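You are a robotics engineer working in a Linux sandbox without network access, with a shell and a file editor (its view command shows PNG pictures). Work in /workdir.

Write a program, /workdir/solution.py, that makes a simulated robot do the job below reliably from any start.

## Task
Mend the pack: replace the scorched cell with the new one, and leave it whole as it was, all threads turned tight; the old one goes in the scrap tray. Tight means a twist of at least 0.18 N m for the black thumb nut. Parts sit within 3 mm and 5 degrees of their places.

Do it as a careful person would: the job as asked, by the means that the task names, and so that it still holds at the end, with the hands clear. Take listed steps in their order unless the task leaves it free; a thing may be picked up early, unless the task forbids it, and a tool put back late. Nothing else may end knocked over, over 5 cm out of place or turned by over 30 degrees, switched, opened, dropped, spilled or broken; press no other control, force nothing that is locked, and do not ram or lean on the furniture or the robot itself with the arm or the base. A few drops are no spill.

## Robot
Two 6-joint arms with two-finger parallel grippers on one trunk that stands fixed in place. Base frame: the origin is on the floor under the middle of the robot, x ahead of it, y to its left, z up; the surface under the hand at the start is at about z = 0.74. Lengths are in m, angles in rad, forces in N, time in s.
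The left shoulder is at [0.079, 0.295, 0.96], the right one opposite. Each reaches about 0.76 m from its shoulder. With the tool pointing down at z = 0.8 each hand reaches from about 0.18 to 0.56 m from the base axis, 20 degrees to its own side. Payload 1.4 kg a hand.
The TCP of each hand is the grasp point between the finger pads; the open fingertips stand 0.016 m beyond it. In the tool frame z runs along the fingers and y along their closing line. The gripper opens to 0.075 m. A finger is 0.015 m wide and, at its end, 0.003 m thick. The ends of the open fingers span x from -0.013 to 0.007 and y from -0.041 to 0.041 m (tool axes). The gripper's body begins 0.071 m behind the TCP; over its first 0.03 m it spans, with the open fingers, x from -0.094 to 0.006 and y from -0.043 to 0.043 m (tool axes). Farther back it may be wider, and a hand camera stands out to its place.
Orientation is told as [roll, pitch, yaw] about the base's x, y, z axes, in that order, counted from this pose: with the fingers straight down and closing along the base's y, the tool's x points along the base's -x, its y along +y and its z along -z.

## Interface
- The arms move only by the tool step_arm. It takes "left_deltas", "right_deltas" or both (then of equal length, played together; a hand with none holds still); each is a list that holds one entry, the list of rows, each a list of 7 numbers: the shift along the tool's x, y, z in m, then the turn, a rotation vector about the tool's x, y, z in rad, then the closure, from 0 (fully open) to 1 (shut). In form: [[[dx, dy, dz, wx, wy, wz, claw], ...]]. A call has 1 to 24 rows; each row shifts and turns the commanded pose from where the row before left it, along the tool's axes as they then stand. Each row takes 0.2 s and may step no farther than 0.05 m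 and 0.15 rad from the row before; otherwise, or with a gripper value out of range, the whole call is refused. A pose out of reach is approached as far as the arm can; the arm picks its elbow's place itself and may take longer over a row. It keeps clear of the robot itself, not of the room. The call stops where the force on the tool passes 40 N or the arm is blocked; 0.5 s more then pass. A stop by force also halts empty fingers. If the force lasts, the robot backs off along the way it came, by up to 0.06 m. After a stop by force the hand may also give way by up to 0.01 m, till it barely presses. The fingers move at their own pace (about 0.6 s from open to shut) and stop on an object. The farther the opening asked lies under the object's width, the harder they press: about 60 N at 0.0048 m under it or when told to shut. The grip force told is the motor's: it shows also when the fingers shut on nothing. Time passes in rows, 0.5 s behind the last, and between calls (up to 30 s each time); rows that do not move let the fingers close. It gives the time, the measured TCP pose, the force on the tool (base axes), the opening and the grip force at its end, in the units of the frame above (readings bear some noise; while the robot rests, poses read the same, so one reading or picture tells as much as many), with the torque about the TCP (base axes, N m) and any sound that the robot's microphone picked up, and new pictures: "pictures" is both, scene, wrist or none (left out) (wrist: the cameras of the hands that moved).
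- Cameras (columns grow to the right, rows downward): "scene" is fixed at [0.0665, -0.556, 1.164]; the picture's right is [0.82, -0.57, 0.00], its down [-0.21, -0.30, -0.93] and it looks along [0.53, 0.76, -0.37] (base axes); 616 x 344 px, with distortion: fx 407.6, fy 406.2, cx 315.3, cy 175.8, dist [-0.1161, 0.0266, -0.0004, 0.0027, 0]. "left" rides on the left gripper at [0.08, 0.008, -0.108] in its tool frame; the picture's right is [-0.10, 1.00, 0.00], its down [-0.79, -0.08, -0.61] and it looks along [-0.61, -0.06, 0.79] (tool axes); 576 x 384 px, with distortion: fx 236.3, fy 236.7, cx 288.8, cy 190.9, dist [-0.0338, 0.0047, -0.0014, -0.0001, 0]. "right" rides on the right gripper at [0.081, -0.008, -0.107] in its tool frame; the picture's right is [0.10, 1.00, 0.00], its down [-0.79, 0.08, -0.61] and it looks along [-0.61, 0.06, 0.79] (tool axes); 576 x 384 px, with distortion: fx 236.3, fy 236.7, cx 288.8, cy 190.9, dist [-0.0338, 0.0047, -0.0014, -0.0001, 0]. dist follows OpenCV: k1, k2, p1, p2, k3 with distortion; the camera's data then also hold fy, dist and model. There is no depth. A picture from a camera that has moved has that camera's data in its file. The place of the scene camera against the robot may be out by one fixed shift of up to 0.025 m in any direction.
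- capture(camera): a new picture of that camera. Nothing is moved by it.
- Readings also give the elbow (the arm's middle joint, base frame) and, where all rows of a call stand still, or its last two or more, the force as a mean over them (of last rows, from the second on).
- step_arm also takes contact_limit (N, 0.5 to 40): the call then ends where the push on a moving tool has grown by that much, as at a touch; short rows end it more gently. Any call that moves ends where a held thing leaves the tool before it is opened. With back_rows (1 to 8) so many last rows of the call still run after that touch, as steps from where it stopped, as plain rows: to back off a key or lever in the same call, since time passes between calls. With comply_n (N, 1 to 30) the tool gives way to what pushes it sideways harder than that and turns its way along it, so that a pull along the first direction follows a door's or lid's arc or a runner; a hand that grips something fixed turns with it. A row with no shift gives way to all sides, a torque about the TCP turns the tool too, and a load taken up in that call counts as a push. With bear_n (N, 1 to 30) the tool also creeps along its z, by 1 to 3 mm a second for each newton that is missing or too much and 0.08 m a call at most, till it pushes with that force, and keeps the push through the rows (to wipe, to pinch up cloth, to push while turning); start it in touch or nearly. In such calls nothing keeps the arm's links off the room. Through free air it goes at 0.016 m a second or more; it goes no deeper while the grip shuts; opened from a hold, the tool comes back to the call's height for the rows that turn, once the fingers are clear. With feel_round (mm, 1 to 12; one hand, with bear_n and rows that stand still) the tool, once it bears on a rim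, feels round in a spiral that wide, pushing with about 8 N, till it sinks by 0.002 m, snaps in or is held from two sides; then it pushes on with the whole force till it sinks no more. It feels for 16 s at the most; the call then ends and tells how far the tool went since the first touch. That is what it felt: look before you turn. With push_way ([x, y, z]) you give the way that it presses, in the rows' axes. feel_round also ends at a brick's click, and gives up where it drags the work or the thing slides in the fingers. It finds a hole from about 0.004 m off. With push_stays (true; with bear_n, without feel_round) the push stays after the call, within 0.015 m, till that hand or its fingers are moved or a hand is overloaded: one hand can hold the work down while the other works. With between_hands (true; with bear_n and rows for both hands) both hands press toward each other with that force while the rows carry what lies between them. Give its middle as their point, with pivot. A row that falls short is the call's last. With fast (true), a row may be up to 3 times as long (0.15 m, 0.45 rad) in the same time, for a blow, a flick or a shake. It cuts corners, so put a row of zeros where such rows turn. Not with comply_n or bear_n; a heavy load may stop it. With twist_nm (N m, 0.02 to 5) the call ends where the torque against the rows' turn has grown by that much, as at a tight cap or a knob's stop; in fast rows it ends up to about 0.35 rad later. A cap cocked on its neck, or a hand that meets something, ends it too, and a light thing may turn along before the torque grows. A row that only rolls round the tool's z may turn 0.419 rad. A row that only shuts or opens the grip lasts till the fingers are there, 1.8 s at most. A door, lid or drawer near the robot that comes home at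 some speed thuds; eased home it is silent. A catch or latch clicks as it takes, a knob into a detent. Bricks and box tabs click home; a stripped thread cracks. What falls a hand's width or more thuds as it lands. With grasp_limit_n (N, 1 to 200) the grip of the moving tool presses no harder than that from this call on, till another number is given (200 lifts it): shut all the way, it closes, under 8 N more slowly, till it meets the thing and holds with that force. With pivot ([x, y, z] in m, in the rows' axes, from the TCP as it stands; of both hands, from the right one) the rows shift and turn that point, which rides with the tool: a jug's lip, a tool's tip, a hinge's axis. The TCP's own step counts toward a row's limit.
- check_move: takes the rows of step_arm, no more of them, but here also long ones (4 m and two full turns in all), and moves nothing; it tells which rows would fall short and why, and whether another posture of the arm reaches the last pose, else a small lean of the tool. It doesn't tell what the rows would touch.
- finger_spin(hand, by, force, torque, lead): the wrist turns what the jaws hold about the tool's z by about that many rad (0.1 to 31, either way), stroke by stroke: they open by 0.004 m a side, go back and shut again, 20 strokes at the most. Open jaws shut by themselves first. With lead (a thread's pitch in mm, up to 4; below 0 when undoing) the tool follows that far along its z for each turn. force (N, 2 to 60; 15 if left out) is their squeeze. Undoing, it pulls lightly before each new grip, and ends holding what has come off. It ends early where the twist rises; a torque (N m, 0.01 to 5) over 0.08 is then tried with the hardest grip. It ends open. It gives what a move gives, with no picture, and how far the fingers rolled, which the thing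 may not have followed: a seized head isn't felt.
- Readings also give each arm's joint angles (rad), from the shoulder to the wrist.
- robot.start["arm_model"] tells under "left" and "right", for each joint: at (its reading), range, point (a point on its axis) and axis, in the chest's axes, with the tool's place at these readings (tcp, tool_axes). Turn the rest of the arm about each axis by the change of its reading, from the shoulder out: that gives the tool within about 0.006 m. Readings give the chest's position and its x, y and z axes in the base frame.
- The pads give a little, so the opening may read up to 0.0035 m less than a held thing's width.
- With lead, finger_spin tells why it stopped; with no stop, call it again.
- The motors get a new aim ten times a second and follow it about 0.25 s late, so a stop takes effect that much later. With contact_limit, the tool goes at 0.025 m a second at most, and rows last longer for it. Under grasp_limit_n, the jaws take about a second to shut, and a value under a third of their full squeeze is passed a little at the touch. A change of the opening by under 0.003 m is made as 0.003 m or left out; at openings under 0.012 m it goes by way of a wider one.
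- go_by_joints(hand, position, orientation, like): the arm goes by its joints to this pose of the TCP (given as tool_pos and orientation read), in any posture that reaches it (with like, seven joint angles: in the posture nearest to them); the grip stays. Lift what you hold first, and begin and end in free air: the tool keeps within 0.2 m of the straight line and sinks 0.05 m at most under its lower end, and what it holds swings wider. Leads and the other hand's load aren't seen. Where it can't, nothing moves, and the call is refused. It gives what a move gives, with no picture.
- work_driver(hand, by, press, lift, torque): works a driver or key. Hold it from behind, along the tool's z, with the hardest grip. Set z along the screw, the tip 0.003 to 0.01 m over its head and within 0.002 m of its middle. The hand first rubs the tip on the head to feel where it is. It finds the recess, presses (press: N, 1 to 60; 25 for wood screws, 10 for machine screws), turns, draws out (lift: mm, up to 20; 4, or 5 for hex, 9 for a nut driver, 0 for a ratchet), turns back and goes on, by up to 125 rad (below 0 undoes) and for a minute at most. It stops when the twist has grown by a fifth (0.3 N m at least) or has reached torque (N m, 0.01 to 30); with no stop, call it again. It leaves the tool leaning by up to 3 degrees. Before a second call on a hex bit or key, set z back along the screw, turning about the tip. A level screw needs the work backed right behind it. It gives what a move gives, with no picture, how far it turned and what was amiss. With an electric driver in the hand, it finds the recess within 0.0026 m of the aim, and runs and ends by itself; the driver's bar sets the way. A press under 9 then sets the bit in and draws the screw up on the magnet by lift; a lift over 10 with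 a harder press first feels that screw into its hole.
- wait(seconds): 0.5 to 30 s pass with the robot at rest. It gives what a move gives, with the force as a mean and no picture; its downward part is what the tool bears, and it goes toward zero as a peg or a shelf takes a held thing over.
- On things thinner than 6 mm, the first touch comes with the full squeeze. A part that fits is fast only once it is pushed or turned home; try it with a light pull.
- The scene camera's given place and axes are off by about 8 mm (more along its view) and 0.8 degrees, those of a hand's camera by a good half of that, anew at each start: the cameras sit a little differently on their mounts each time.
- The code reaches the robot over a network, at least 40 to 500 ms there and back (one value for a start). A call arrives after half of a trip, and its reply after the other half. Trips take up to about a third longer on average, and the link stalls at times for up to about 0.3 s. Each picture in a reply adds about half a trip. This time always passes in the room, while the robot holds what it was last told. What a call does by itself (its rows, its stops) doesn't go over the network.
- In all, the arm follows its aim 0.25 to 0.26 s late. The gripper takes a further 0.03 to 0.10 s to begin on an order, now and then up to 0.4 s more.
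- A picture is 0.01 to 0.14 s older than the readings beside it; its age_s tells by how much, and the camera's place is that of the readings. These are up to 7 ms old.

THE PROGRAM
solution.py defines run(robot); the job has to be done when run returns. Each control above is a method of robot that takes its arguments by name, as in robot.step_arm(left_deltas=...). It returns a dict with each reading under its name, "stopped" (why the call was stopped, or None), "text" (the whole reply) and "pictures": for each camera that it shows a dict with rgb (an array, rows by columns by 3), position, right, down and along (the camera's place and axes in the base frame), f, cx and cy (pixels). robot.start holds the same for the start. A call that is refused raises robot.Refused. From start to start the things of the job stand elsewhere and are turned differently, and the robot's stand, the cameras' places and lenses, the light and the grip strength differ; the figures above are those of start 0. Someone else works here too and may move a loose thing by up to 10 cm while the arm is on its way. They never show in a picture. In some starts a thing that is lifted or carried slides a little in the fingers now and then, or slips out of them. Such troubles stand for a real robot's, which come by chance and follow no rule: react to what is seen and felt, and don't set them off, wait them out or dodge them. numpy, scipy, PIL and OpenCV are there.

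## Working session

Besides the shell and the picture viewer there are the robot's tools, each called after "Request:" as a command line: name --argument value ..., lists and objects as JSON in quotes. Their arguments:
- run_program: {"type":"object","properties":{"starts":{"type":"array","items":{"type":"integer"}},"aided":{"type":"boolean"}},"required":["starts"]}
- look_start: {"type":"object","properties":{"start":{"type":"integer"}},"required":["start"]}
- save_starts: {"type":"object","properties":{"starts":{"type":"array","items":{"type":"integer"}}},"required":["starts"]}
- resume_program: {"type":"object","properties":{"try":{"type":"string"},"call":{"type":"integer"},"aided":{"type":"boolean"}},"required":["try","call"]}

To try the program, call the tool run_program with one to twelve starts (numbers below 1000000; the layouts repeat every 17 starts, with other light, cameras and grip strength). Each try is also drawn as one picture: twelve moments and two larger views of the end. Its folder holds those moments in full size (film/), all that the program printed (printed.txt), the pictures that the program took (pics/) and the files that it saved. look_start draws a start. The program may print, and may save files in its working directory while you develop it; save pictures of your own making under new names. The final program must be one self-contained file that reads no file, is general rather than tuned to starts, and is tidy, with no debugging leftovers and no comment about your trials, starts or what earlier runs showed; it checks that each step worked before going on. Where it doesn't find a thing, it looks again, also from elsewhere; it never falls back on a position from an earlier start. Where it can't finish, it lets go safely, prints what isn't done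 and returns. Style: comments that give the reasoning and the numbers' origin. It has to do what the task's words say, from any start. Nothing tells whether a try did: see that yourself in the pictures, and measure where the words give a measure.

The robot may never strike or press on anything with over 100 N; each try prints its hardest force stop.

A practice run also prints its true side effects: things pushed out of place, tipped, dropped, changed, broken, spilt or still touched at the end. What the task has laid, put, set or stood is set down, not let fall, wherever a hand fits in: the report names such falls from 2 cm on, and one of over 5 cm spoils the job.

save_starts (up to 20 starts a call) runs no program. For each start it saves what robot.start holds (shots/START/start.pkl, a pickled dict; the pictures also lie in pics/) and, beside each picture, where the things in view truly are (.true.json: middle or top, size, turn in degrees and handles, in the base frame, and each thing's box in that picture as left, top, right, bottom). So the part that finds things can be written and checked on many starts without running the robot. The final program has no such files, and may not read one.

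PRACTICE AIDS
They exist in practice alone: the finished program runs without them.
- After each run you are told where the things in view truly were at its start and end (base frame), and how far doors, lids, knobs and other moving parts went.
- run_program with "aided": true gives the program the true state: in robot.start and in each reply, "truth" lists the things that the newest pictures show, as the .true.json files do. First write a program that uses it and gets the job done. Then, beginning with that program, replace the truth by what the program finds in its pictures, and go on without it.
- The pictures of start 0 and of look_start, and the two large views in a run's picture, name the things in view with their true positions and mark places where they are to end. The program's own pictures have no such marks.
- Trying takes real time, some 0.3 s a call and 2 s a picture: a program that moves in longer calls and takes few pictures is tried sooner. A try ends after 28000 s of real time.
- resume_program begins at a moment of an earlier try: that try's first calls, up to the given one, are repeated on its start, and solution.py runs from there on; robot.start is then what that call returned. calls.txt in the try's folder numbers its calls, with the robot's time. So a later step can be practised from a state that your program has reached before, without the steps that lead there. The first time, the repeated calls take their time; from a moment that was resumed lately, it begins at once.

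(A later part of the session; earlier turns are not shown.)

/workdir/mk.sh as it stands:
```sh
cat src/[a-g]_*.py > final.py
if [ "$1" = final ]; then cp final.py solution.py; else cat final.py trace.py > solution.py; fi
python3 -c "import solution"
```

```bash
cd /workdir && sh mk.sh final && cmp final.py solution.py && cp final.py final_045.py && rm -rf src_045 && cp -r src src_045 && diff final_041.py solution.py; awk 'length>120' solution.py | wc -l; grep -c "open(\|pickle\|truth\|DEV ONLY" solution.py; for n in 250 252 253 255 260 264 265 271 279 336; do ls -d runs/*_start$n 2>/dev/null; done; pgrep -fa "fake.py"
```

```text
290c290
< # Close beside the pack there is no room for the palm over it; its handle is then taken by the ends.
---
> # Its handle is taken by the ends where the arm would else be nearly stretched, or the palm meet the pack.
573c573
<     def shows(self, number, in_jaws=False):
---
>     def shows(self, number, close_up=False):
576c576
<         Between the open jaws little shows of its ends, but there it hasn't been moved lengthwise either.
---
>         Close up little shows of its ends, but right under the hand it hasn't been moved lengthwise either.
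578c578
<         return self.quality(number) > 0.4 and (in_jaws or self.support[number] > 0.15)
---
>         return self.quality(number) > 0.4 and (close_up or self.support[number] > 0.15)
1103c1103
<     def look(self, thing=None, shift=2, angle=2, in_jaws=False):
---
>     def look(self, thing=None, shift=2, angle=2, close_up=False):
1110c1110
<             if thing and not fit.shows(1, in_jaws):
---
>             if thing and not fit.shows(1, close_up):
1306a1307
> UNUSUAL = 0.1  # and that a part's usual grip, its firmest, is worth
1398c1399
<         """The arm, and the tool's pose on the part, by which it is best brought to one of the goals; or None."""
---
>         """The merit of the best way to bring the part to one of the goals, its arm, and the tool's pose on the part."""
1412,1414c1413
<         merit = np.minimum(picks, held) + 0.1 * (picks + held) - 0.1 * shape.unusual
<         if merit.max() == -np.inf:
<             return None
---
>         merit = np.minimum(picks, held) + 0.1 * (picks + held) - UNUSUAL * shape.unusual
1416c1415
<         return self.arms[arm], inv(part.pose) @ places[skew] @ shape.spins[spin] @ shape.grasps[grasp]
---
>         return merit.max(), self.arms[arm], inv(part.pose) @ places[skew] @ shape.spins[spin] @ shape.grasps[grasp]
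1419,1421c1418,1422
<         """The best grasp of the usual kind; for a part that is hemmed in, one with narrow jaws or from another side."""
<         for shape in (STRIP, STRIP_BY_ENDS) if part is self.strip else (part.shape,):
<             for clearance in (WIDE, NARROW):
---
>         """The best arm and grasp; for a part that is hemmed in, with narrow jaws."""
>         shapes = (STRIP, STRIP_BY_ENDS) if part is self.strip else (part.shape,)
>         for clearance in (WIDE, NARROW):
>             choices = []
>             for shape in shapes:
1423,1425c1424,1428
<                 choice = self.best_grasp(part, goals)
<                 if choice:
<                     return choice
---
>                 merit, arm, grasp = self.best_grasp(part, goals)
>                 choices.append((merit - UNUSUAL * (shape is STRIP_BY_ENDS), shape, arm, grasp))
>             merit, part.shape, arm, grasp = max(choices, key=lambda choice: choice[0])
>             if merit > -np.inf:
>                 return arm, grasp
1458c1461
<     def watch(self, thing, shift, angle, in_jaws=False):
---
>     def watch(self, thing, shift, angle, close_up=False):
1460c1463
<         if not self.look(thing, shift, angle, in_jaws):
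---
>         if not self.look(thing, shift, angle, close_up):
1484c1487
<             self.watch(part, 1.5, 1.5, in_jaws=height == 0)
---
>             self.watch(part, 1.5, 1.5, close_up=height == 0)
1495c1498
<         origin = start @ inv(part.grasp)
---
>         origin, hanging = start @ inv(part.grasp), arm.tool @ part.pose
1496a1500,1501
>             if arm.solve(up(self.height_over(origin)) @ origin @ inv(part.pose))[1] < 0.01:
>                 origin = pose((origin - hanging)[:3, 3]) @ hanging  # the arm can't set it straight again
1524a1530,1535
>     def has_sunk(self, goal, height):
>         """Whether the held part is all under this height over its goal, and not 5 mm beside it, as no play allows."""
>         part = self.arm.held
>         off = apply(self.arm.tool @ part.pose, part.shape.keys) - apply(goal, part.shape.keys)
>         return off[:, 2].max() < height and norm(off[:, :2], axis=1).max() < 5 * MM
> 
1547c1558
<         self.watch(part, 2, 2, in_jaws=True)
---
>         self.watch(part, 2, 2, close_up=True)
1556c1567
<                 self.watch(into, 3, 2)
---
>                 self.watch(into, 3, 2, close_up=height < 30 * MM)
1607c1618
<         for a, b in ((0, 0), (1, 0), (-1, 0), (0, 1), (0, -1), (2, 0), (-2, 0), (0, 0)):
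---
>         for a, b in ((0, 0), (1, 0), (-1, 0), (0, 1), (0, -1), (2, 0), (-2, 0), (0, 0), (0, 2), (0, -2)):
1615d1625
<             # Once it is well inside, a snug fit is given a firm push, though not one that slides it in the jaws.
1617c1627,1630
<             if freely and self.height_over(goal) < shape.entry - 4 * MM:
---
>             self.look()
>             # A snug fit is given a firm push, though not one that slides it in the jaws. It has to be seen well
>             # inside for that: an outstretched arm hardly feels that it is still on top, and would drag it off.
>             if freely and self.has_sunk(goal, shape.entry - 4 * MM):
1620,1621c1633,1634
<             self.look()
<             if self.height_over(goal) < min(3 * MM, shape.entry / 2):
---
>                 self.look()
>             if self.has_sunk(goal, min(3 * MM, shape.entry / 2)):
0
0
```

Request:
run_program --starts '[250,252,253,255,260,264,265,271,279,336]' --aided false

```text
start 250: the program ran to its end; ended at 1492 s after 742 calls; force stops 0; side effects: none; picture: runs/045_start250/film.png
truly, at the start (base frame, m): green cell middle [0.54, 0.26, 0.784], turned -90.0 degrees; new cell middle [0.627, 0.376, 0.772], turned -65.0 degrees; pack cover middle [0.54, 0.2, 0.824], turned -90.0 degrees; black thumb nut middle [0.54, 0.287, 0.844], turned -90.0 degrees; black thumb nut middle [0.54, 0.113, 0.844], turned -90.0 degrees; scrap top [0.54, -0.07, 0.744], turned -90.0 degrees; scrap tray middle [0.54, -0.07, 0.757], turned -90.0 degrees; five-cell pack base middle [0.54, 0.2, 0.797], turned -90.0 degrees
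truly, at the end (base frame, m): green cell middle [0.54, 0.26, 0.784], turned -90.0 degrees; green cell middle [0.54, 0.23, 0.784], turned -90.0 degrees; green cell middle [0.54, 0.2, 0.784], turned -90.0 degrees; new cell middle [0.539, 0.17, 0.784], turned -162.0 degrees; green cell middle [0.539, 0.14, 0.784], turned -90.0 degrees; pack cover middle [0.541, 0.201, 0.824], turned -90.0 degrees; black thumb nut middle [0.54, 0.287, 0.844], turned -117.0 degrees; black thumb nut middle [0.54, 0.113, 0.844], turned -88.0 degrees; scorched cell middle [0.522, -0.031, 0.776], turned -44.0 degrees; scrap top [0.54, -0.07, 0.744], turned -90.0 degrees
The pack is mended.

start 252: the program ran to its end; ended at 1532 s after 734 calls; force stops 0; side effects: none; picture: runs/045_start252/film.png
truly, at the start (base frame, m): green cell middle [0.49, 0.21, 0.784], turned -90.0 degrees; green cell middle [0.49, 0.18, 0.784], turned -90.0 degrees; green cell middle [0.49, 0.15, 0.784], turned -90.0 degrees; new cell middle [0.376, 0.204, 0.772], turned 57.0 degrees; green cell middle [0.49, 0.09, 0.784], turned -90.0 degrees; pack cover middle [0.49, 0.15, 0.824], turned -90.0 degrees; black thumb nut middle [0.49, 0.237, 0.844], turned -90.0 degrees; black thumb nut middle [0.49, 0.063, 0.844], turned -90.0 degrees; scorched cell middle [0.49, 0.12, 0.784], turned -90.0 degrees; scrap top [0.49, -0.12, 0.744], turned -90.0 degrees; scrap tray middle [0.49, -0.12, 0.757], turned -90.0 degrees; five-cell pack base middle [0.49, 0.15, 0.797], turned -90.0 degrees
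truly, at the end (base frame, m): green cell middle [0.49, 0.21, 0.784], turned -90.0 degrees; green cell middle [0.49, 0.18, 0.784], turned -90.0 degrees; green cell middle [0.49, 0.15, 0.784], turned -90.0 degrees; new cell middle [0.49, 0.121, 0.784], turned -32.0 degrees; green cell middle [0.49, 0.09, 0.784], turned -90.0 degrees; pack cover middle [0.491, 0.151, 0.824], turned -90.0 degrees; black thumb nut middle [0.49, 0.237, 0.844], turned -128.0 degrees; black thumb nut middle [0.49, 0.063, 0.844], turned -125.0 degrees; scorched cell middle [0.47, -0.08, 0.776], turned -45.0 degrees; scrap top [0.49, -0.12, 0.744], turned -90.0 degrees
The pack is mended.

start 253: the program ran to its end; ended at 2055 s after 856 calls; force stops 0; side effects: none; picture: runs/045_start253/film.png
truly, at the start (base frame, m): green cell middle [0.54, 0.16, 0.784], turned -90.0 degrees; green cell middle [0.54, 0.13, 0.784], turned -90.0 degrees; green cell middle [0.54, 0.1, 0.784], turned -90.0 degrees; new cell middle [0.406, 0.227, 0.772], turned -152.0 degrees; green cell middle [0.54, 0.04, 0.784], turned -90.0 degrees; pack cover middle [0.54, 0.1, 0.824], turned -90.0 degrees; black thumb nut middle [0.54, 0.187, 0.844], turned -90.0 degrees; black thumb nut middle [0.54, 0.013, 0.844], turned -90.0 degrees; scorched cell middle [0.54, 0.07, 0.784], turned -90.0 degrees; scrap top [0.54, -0.17, 0.744], turned -90.0 degrees; scrap tray middle [0.54, -0.17, 0.757], turned -90.0 degrees; five-cell pack base middle [0.54, 0.1, 0.797], turned -90.0 degrees
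truly, at the end (base frame, m): green cell middle [0.54, 0.161, 0.784], turned -90.0 degrees; green cell middle [0.54, 0.131, 0.784], turned -90.0 degrees; green cell middle [0.54, 0.1, 0.784], turned -90.0 degrees; new cell middle [0.539, 0.071, 0.784], turned 116.0 degrees; green cell middle [0.54, 0.04, 0.784], turned -90.0 degrees; pack cover middle [0.539, 0.101, 0.824], turned -90.0 degrees; black thumb nut middle [0.54, 0.187, 0.844], turned 167.0 degrees; black thumb nut middle [0.54, 0.013, 0.844], turned -116.0 degrees; scorched cell middle [0.541, -0.17, 0.776], turned -149.0 degrees; scrap top [0.54, -0.17, 0.744], turned -90.0 degrees
The pack is mended.

start 255: the program ran to its end; ended at 1839 s after 889 calls; force stops 0; side effects: none; picture: runs/045_start255/film.png
truly, at the start (base frame, m): green cell middle [0.54, 0.16, 0.784], turned -90.0 degrees; green cell middle [0.54, 0.13, 0.784], turned -90.0 degrees; green cell middle [0.54, 0.1, 0.784], turned -90.0 degrees; new cell middle [0.616, 0.311, 0.772], turned -177.0 degrees; green cell middle [0.54, 0.04, 0.784], turned -90.0 degrees; pack cover middle [0.54, 0.1, 0.824], turned -90.0 degrees; black thumb nut middle [0.54, 0.187, 0.844], turned -90.0 degrees; black thumb nut middle [0.54, 0.013, 0.844], turned -90.0 degrees; scorched cell middle [0.54, 0.07, 0.784], turned -90.0 degrees; scrap top [0.54, -0.17, 0.744], turned -90.0 degrees; scrap tray middle [0.54, -0.17, 0.757], turned -90.0 degrees; five-cell pack base middle [0.54, 0.1, 0.797], turned -90.0 degrees
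truly, at the end (base frame, m): green cell middle [0.54, 0.161, 0.784], turned -90.0 degrees; green cell middle [0.54, 0.131, 0.784], turned -90.0 degrees; green cell middle [0.54, 0.101, 0.784], turned -91.0 degrees; new cell middle [0.54, 0.071, 0.784], turned 94.0 degrees; green cell middle [0.539, 0.04, 0.784], turned -90.0 degrees; pack cover middle [0.539, 0.1, 0.824], turned -90.0 degrees; black thumb nut middle [0.54, 0.187, 0.844], turned -113.0 degrees; black thumb nut middle [0.54, 0.013, 0.844], turned -118.0 degrees; scorched cell middle [0.542, -0.15, 0.776], turned 30.0 degrees; scrap top [0.54, -0.17, 0.744], turned -90.0 degrees
The pack is mended.

start 260: the program ran to its end; ended at 1770 s after 854 calls; force stops 0; side effects: none; picture: runs/045_start260/film.png
truly, at the start (base frame, m): green cell middle [0.54, 0.26, 0.784], turned -90.0 degrees; green cell middle [0.54, 0.23, 0.784], turned -90.0 degrees; green cell middle [0.54, 0.2, 0.784], turned -90.0 degrees; new cell middle [0.635, 0.29, 0.753], turned -89.0 degrees; green cell middle [0.54, 0.14, 0.784], turned -90.0 degrees; pack cover middle [0.54, 0.2, 0.824], turned -90.0 degrees; black thumb nut middle [0.54, 0.287, 0.844], turned -90.0 degrees; black thumb nut middle [0.54, 0.113, 0.844], turned -90.0 degrees; scorched cell middle [0.54, 0.17, 0.784], turned -90.0 degrees; scrap top [0.54, -0.07, 0.744], turned -90.0 degrees; five-cell pack base middle [0.54, 0.2, 0.797], turned -90.0 degrees; scrap tray middle [0.54, -0.07, 0.757], turned -90.0 degrees
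truly, at the end (base frame, m): green cell middle [0.54, 0.26, 0.784], turned -90.0 degrees; green cell middle [0.54, 0.23, 0.784], turned -90.0 degrees; green cell middle [0.54, 0.2, 0.784], turned -90.0 degrees; new cell middle [0.54, 0.17, 0.784], turned -27.0 degrees; green cell middle [0.54, 0.14, 0.784], turned -90.0 degrees; pack cover middle [0.54, 0.2, 0.824], turned -90.0 degrees; black thumb nut middle [0.54, 0.287, 0.844], turned -111.0 degrees; black thumb nut middle [0.54, 0.113, 0.844], turned -145.0 degrees
While trying to put in the new cell: the new cell slid in the fingers.
The pack is mended.

start 264: the program ran to its end; ended at 2171 s after 933 calls; force stops 0; side effects: none; picture: runs/045_start264/film.png
truly, at the start (base frame, m): green cell middle [0.54, 0.16, 0.784], turned -90.0 degrees; green cell middle [0.54, 0.13, 0.784], turned -90.0 degrees; green cell middle [0.54, 0.1, 0.784], turned -90.0 degrees; new cell middle [0.617, 0.264, 0.772], turned -48.0 degrees; green cell middle [0.54, 0.04, 0.784], turned -90.0 degrees; pack cover middle [0.54, 0.1, 0.824], turned -90.0 degrees; black thumb nut middle [0.54, 0.187, 0.844], turned -90.0 degrees; black thumb nut middle [0.54, 0.013, 0.844], turned -90.0 degrees; scorched cell middle [0.54, 0.07, 0.784], turned -90.0 degrees; scrap top [0.54, -0.17, 0.744], turned -90.0 degrees; five-cell pack base middle [0.54, 0.1, 0.797], turned -90.0 degrees; scrap tray middle [0.54, -0.17, 0.757], turned -90.0 degrees
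truly, at the end (base frame, m): green cell middle [0.54, 0.161, 0.784], turned -90.0 degrees; green cell middle [0.54, 0.131, 0.784], turned -90.0 degrees; green cell middle [0.54, 0.101, 0.784], turned -90.0 degrees; new cell middle [0.54, 0.07, 0.784], turned -127.0 degrees; green cell middle [0.539, 0.041, 0.784], turned -90.0 degrees; pack cover middle [0.54, 0.101, 0.824], turned -90.0 degrees; black thumb nut middle [0.54, 0.187, 0.844], turned -101.0 degrees; black thumb nut middle [0.54, 0.013, 0.844], turned -112.0 degrees; scorched cell middle [0.543, -0.17, 0.776], turned -15.0 degrees; scrap top [0.54, -0.17, 0.744], turned -90.0 degrees
While trying to put in the contact strip: the contact strip isn't where it was.
The pack is mended.

start 265: the program ran to its end; ended at 2053 s after 885 calls; force stops 0; side effects: none; picture: runs/045_start265/film.png
truly, at the start (base frame, m): green cell middle [0.54, 0.13, 0.784], turned -90.0 degrees; green cell middle [0.54, 0.1, 0.784], turned -90.0 degrees; new cell middle [0.631, 0.05, 0.772], turned 80.0 degrees; green cell middle [0.54, 0.04, 0.784], turned -90.0 degrees; pack cover middle [0.54, 0.1, 0.824], turned -90.0 degrees; black thumb nut middle [0.54, 0.187, 0.844], turned -90.0 degrees; black thumb nut middle [0.54, 0.013, 0.844], turned -90.0 degrees; scorched cell middle [0.54, 0.07, 0.784], turned -90.0 degrees; scrap top [0.54, -0.17, 0.744], turned -90.0 degrees; scrap tray middle [0.54, -0.17, 0.757], turned -90.0 degrees; five-cell pack base middle [0.54, 0.1, 0.797], turned -90.0 degrees
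truly, at the end (base frame, m): green cell middle [0.541, 0.161, 0.784], turned -90.0 degrees; green cell middle [0.54, 0.131, 0.784], turned -90.0 degrees; green cell middle [0.54, 0.101, 0.784], turned -90.0 degrees; new cell middle [0.54, 0.071, 0.784], turned 5.0 degrees; green cell middle [0.54, 0.04, 0.784], turned -90.0 degrees; pack cover middle [0.54, 0.101, 0.824], turned -91.0 degrees; black thumb nut middle [0.54, 0.187, 0.844], turned -91.0 degrees; black thumb nut middle [0.54, 0.013, 0.844], turned -97.0 degrees; scorched cell middle [0.523, -0.171, 0.776], turned 16.0 degrees; scrap top [0.54, -0.17, 0.744], turned -90.0 degrees
While trying to put in the contact strip: the contact strip isn't where it was.
The pack is mended.

start 271: the program ran to its end; ended at 1530 s after 805 calls; force stops 0; side effects: none; picture: runs/045_start271/film.png
truly, at the start (base frame, m): green cell middle [0.49, 0.31, 0.784], turned -90.0 degrees; green cell middle [0.49, 0.28, 0.784], turned -90.0 degrees; green cell middle [0.49, 0.25, 0.784], turned -90.0 degrees; new cell middle [0.421, 0.403, 0.753], turned 41.0 degrees; pack cover middle [0.49, 0.25, 0.824], turned -90.0 degrees; black thumb nut middle [0.49, 0.337, 0.844], turned -90.0 degrees; black thumb nut middle [0.49, 0.163, 0.844], turned -90.0 degrees; scorched cell middle [0.49, 0.22, 0.784], turned -90.0 degrees; scrap top [0.49, -0.02, 0.744], turned -90.0 degrees; five-cell pack base middle [0.49, 0.25, 0.797], turned -90.0 degrees; scrap tray middle [0.49, -0.02, 0.757], turned -90.0 degrees
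truly, at the end (base frame, m): pack cover middle [0.49, 0.25, 0.824], turned -90.0 degrees; black thumb nut middle [0.49, 0.337, 0.844], turned -111.0 degrees; black thumb nut middle [0.49, 0.163, 0.844], turned -99.0 degrees; scorched cell middle [0.471, 0.0, 0.776], turned 0.0 degrees; scrap top [0.49, -0.02, 0.744], turned -90.0 degrees; five-cell pack base middle [0.49, 0.25, 0.797], turned -90.0 degrees
The pack is mended.

start 279: the program ran to its end; ended at 1837 s after 829 calls; force stops 0; side effects: none; picture: runs/045_start279/film.png
truly, at the start (base frame, m): green cell middle [0.41, 0.141, 0.784], turned -45.0 degrees; green cell middle [0.431, 0.12, 0.784], turned -45.0 degrees; green cell middle [0.453, 0.099, 0.784], turned -45.0 degrees; new cell middle [0.368, 0.016, 0.772], turned -15.0 degrees; green cell middle [0.495, 0.056, 0.784], turned -45.0 degrees; pack cover middle [0.453, 0.099, 0.824], turned -45.0 degrees; black thumb nut middle [0.391, 0.16, 0.844], turned -45.0 degrees; black thumb nut middle [0.514, 0.037, 0.844], turned -45.0 degrees; scorched cell middle [0.474, 0.078, 0.784], turned -45.0 degrees; scrap top [0.643, -0.092, 0.744], turned -45.0 degrees; five-cell pack base middle [0.453, 0.099, 0.797], turned -45.0 degrees; leaflet middle [0.564, 0.259, 0.873], turned -47.0 degrees; scrap tray middle [0.643, -0.092, 0.757], turned -45.0 degrees
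truly, at the end (base frame, m): green cell middle [0.41, 0.141, 0.784], turned -45.0 degrees; green cell middle [0.431, 0.12, 0.784], turned -45.0 degrees; green cell middle [0.453, 0.099, 0.784], turned -45.0 degrees; new cell middle [0.474, 0.077, 0.784], turned -98.0 degrees; green cell middle [0.495, 0.056, 0.784], turned -45.0 degrees; pack cover middle [0.453, 0.098, 0.824], turned -45.0 degrees; black thumb nut middle [0.391, 0.161, 0.844], turned -2.0 degrees; black thumb nut middle [0.514, 0.037, 0.844], turned -73.0 degrees; scorched cell middle [0.648, -0.09, 0.776], turned 16.0 degrees; scrap top [0.643, -0.092, 0.744], turned -45.0 degrees
While trying to take off the right nut: the right nut has shifted in the fingers.
The pack is mended.

start 336: the program ran to its end; ended at 1912 s after 904 calls; force stops 0; side effects: none; picture: runs/045_start336/film.png
truly, at the start (base frame, m): green cell middle [0.54, 0.16, 0.784], turned -90.0 degrees; green cell middle [0.54, 0.13, 0.784], turned -90.0 degrees; green cell middle [0.54, 0.1, 0.784], turned -90.0 degrees; new cell middle [0.481, 0.3, 0.772], turned -110.0 degrees; green cell middle [0.54, 0.04, 0.784], turned -90.0 degrees; pack cover middle [0.54, 0.1, 0.824], turned -90.0 degrees; black thumb nut middle [0.54, 0.187, 0.844], turned -90.0 degrees; black thumb nut middle [0.54, 0.013, 0.844], turned -90.0 degrees; scorched cell middle [0.54, 0.07, 0.784], turned -90.0 degrees; scrap top [0.54, -0.17, 0.744], turned -90.0 degrees; five-cell pack base middle [0.54, 0.1, 0.797], turned -90.0 degrees; scrap tray middle [0.54, -0.17, 0.757], turned -90.0 degrees
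truly, at the end (base frame, m): green cell middle [0.54, 0.16, 0.784], turned -90.0 degrees; green cell middle [0.54, 0.13, 0.784], turned -90.0 degrees; green cell middle [0.54, 0.1, 0.784], turned -90.0 degrees; new cell middle [0.54, 0.071, 0.784], turned -180.0 degrees; green cell middle [0.54, 0.04, 0.784], turned -90.0 degrees; pack cover middle [0.54, 0.1, 0.824], turned -90.0 degrees; black thumb nut middle [0.54, 0.187, 0.844], turned -73.0 degrees; black thumb nut middle [0.54, 0.013, 0.844], turned -114.0 degrees; scorched cell middle [0.539, -0.17, 0.776], turned -13.0 degrees; scrap top [0.54, -0.17, 0.744], turned -90.0 degrees
While trying to put in the cover: the cover isn't where it was.
The pack is mended.
```

```bash
cd /workdir && cmp final.py solution.py && cmp solution.py runs/045_start260/solution.py && python3 - <<'E'
import cv2, numpy as np, glob
ims=[]
for r in sorted(glob.glob('runs/045_*')):
    f=sorted(glob.glob(r+'/film/*.png'))[-1]; im=cv2.imread(f); h,w=im.shape[:2]
    im=cv2.resize(im[int(.12*h):int(.92*h),int(.15*w):int(.8*w)],(480,332),interpolation=cv2.INTER_CUBIC)
    cv2.putText(im,r[-3:],(4,18),0,0.6,(0,255,255),2); ims.append(im)
print(h,w)
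ims+=[np.zeros_like(ims[0])]*2
cv2.imwrite('v/a.png',np.vstack([np.hstack(ims[k:k+4]) for k in range(0,12,4)]))
E
```

```text
400 640
```

View /workdir/v/a.png

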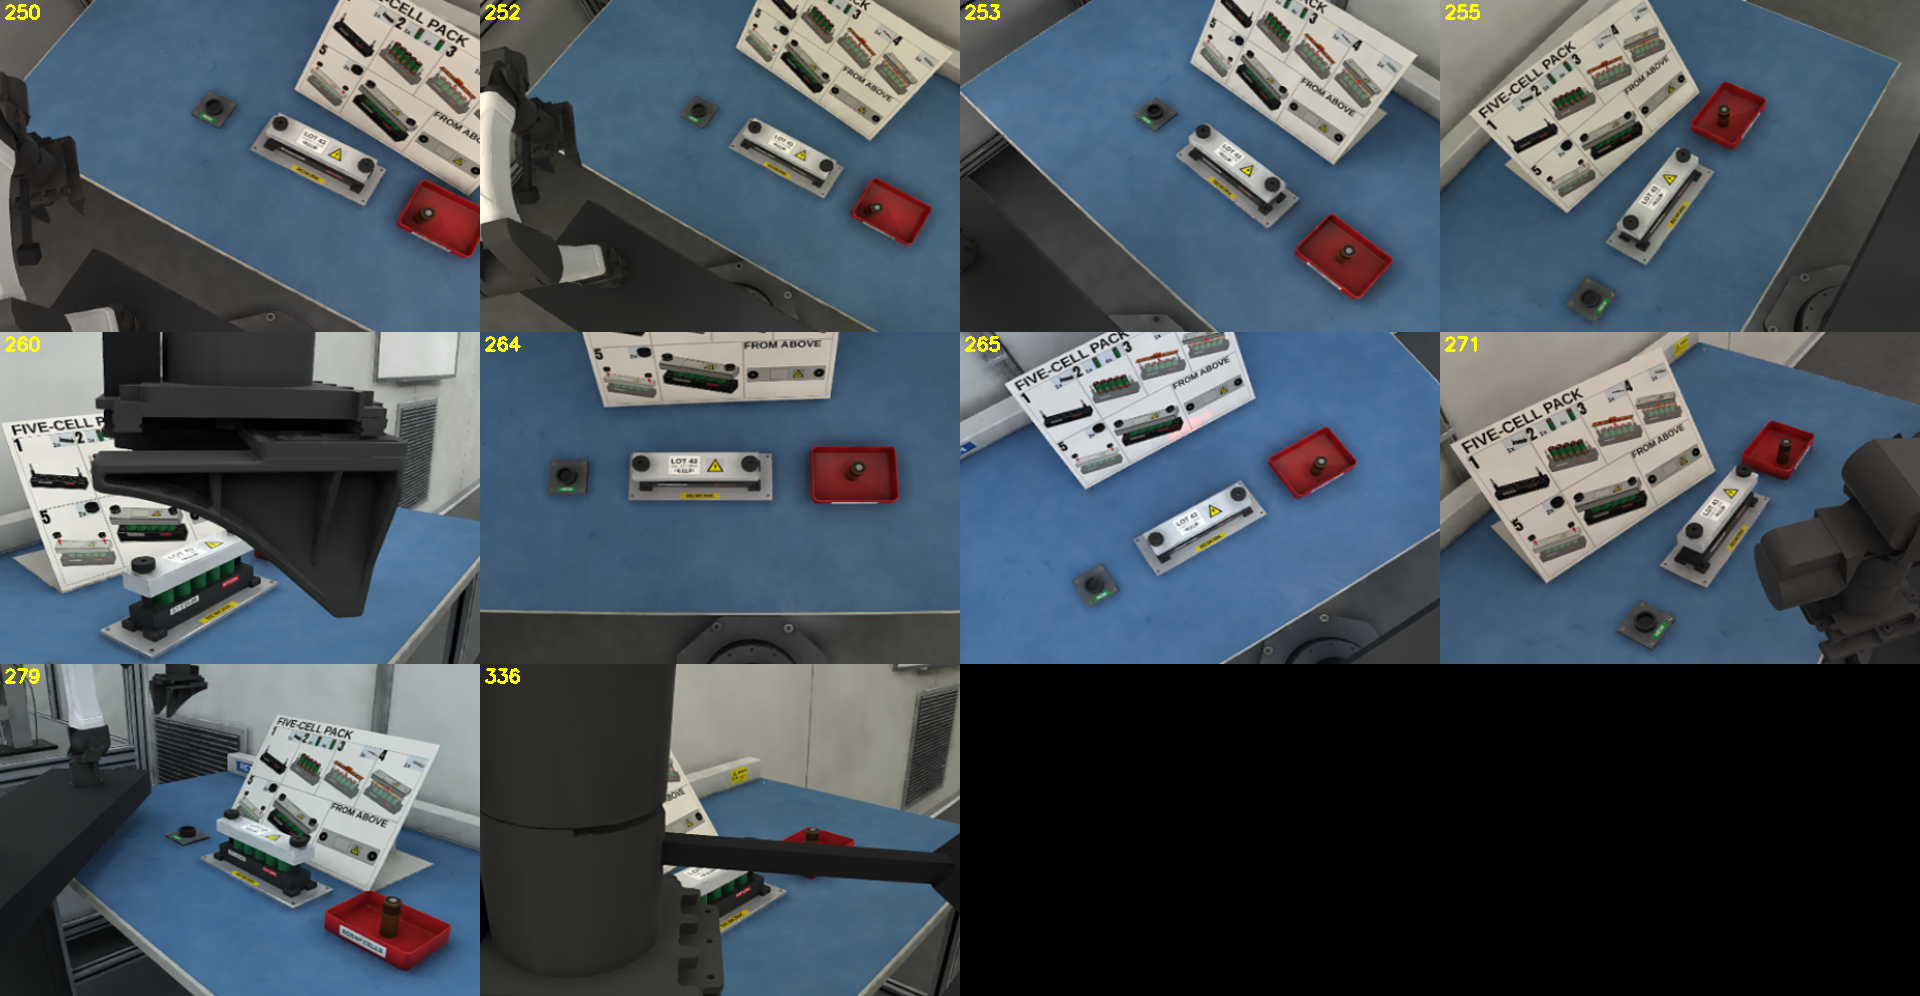

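View /workdir/runs/045_start271/film.png

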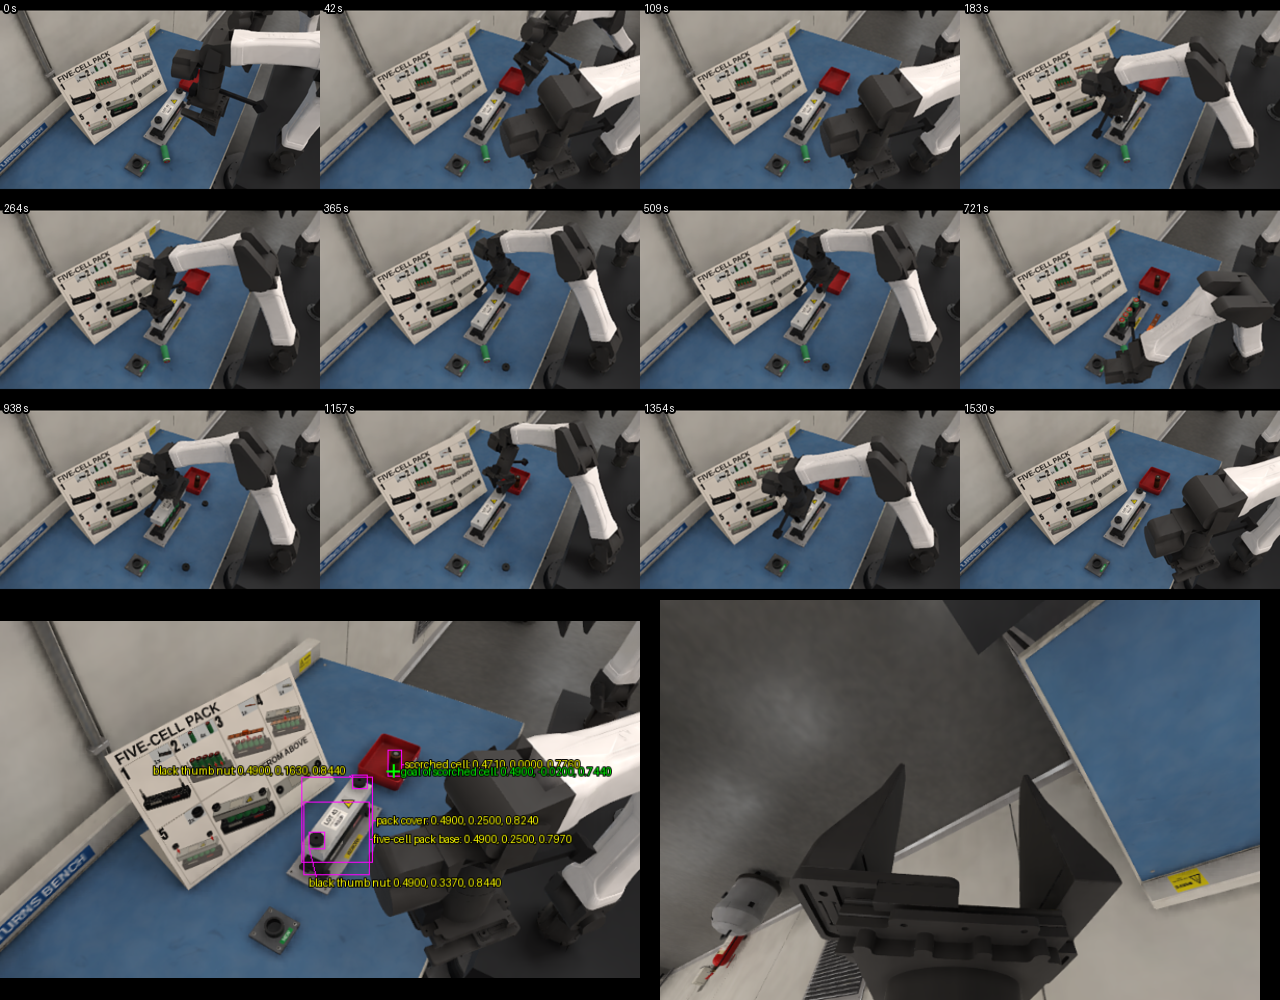

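```bash
cd /workdir && export OMP_NUM_THREADS=1 && cmp solution.py final_045.py && echo same && python3 -m py_compile solution.py && wc -l solution.py && cat poses.py full.py && ls -d */ | head -50
```

```text
same
1927 solution.py
"""poses.py RUN [lo hi]: read hand poses and joints at a run's pictures"""
import cv2, numpy as np, json, pickle, types, glob, sys, re
exec(open('final.py').read())
np.set_printoptions(precision=3, suppress=True, linewidth=200)
run=glob.glob(f'runs/{sys.argv[1]}*')[0]; start=int(run.split('start')[1])
st=pickle.load(open(f'shots/{start%17}/start.pkl','rb'))
arms={n:Arm(types.SimpleNamespace(start=st),n) for n in ('left','right')}
lo,hi=(int(sys.argv[2]),int(sys.argv[3])) if len(sys.argv)>3 else (0,9999)
for f in sorted(glob.glob(run+'/pics/*.json'),key=lambda f:int(f.split('/')[-1].split('_')[0])):
    n,c=f.split('/')[-1][:-5].split('_')
    if c=='scene' or not lo<=int(n)<=hi: continue
    a=arms[c]; a.low[2]=0.25
    d=json.load(open(f)); cam=np.eye(4); cam[:3,:3]=Rotation.from_matrix(np.c_[d['right'],d['down'],d['along']]).as_matrix(); cam[:3,3]=d['position']
    tool=cam@inv(a.mount); q,r=a.solve(inv(a.bench)@tool)
    print(n,c[0],apply(tool,GRIP),'yaw',round(np.arctan2(-tool[0,1],tool[1,1])/DEG),'tilt',round(np.arctan2(-tool[2,0],-tool[2,2])/DEG),'elbow %.2f'%q[2])
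"""full.py RUN n n n: whole hand pictures in a grid of three"""
import cv2, numpy as np, glob, sys
ims=[]; run=None
for a in sys.argv[1:]:
    if 'start' in a: run=glob.glob(f'runs/{a}*')[0]; continue
    f=glob.glob(f'{run}/pics/{int(a):03d}_[lr]*.png')[0]
    im=cv2.imread(f)[0:290,30:546].copy(); cv2.putText(im,run[-3:]+':'+a,(4,16),0,0.55,(0,255,255),2); ims.append(im)
ims+=[np.zeros_like(ims[0])]*(-len(ims)%3 if len(ims)>3 else 0)
cv2.imwrite('v/a.png',np.vstack([np.hstack(ims[k:k+3]) for k in range(0,len(ims),3)]))
__pycache__/
fk/
pics/
runs/
shots/
src/
src_027/
src_029/
src_037/
src_041/
src_045/
src_old/
start0/
v/
```

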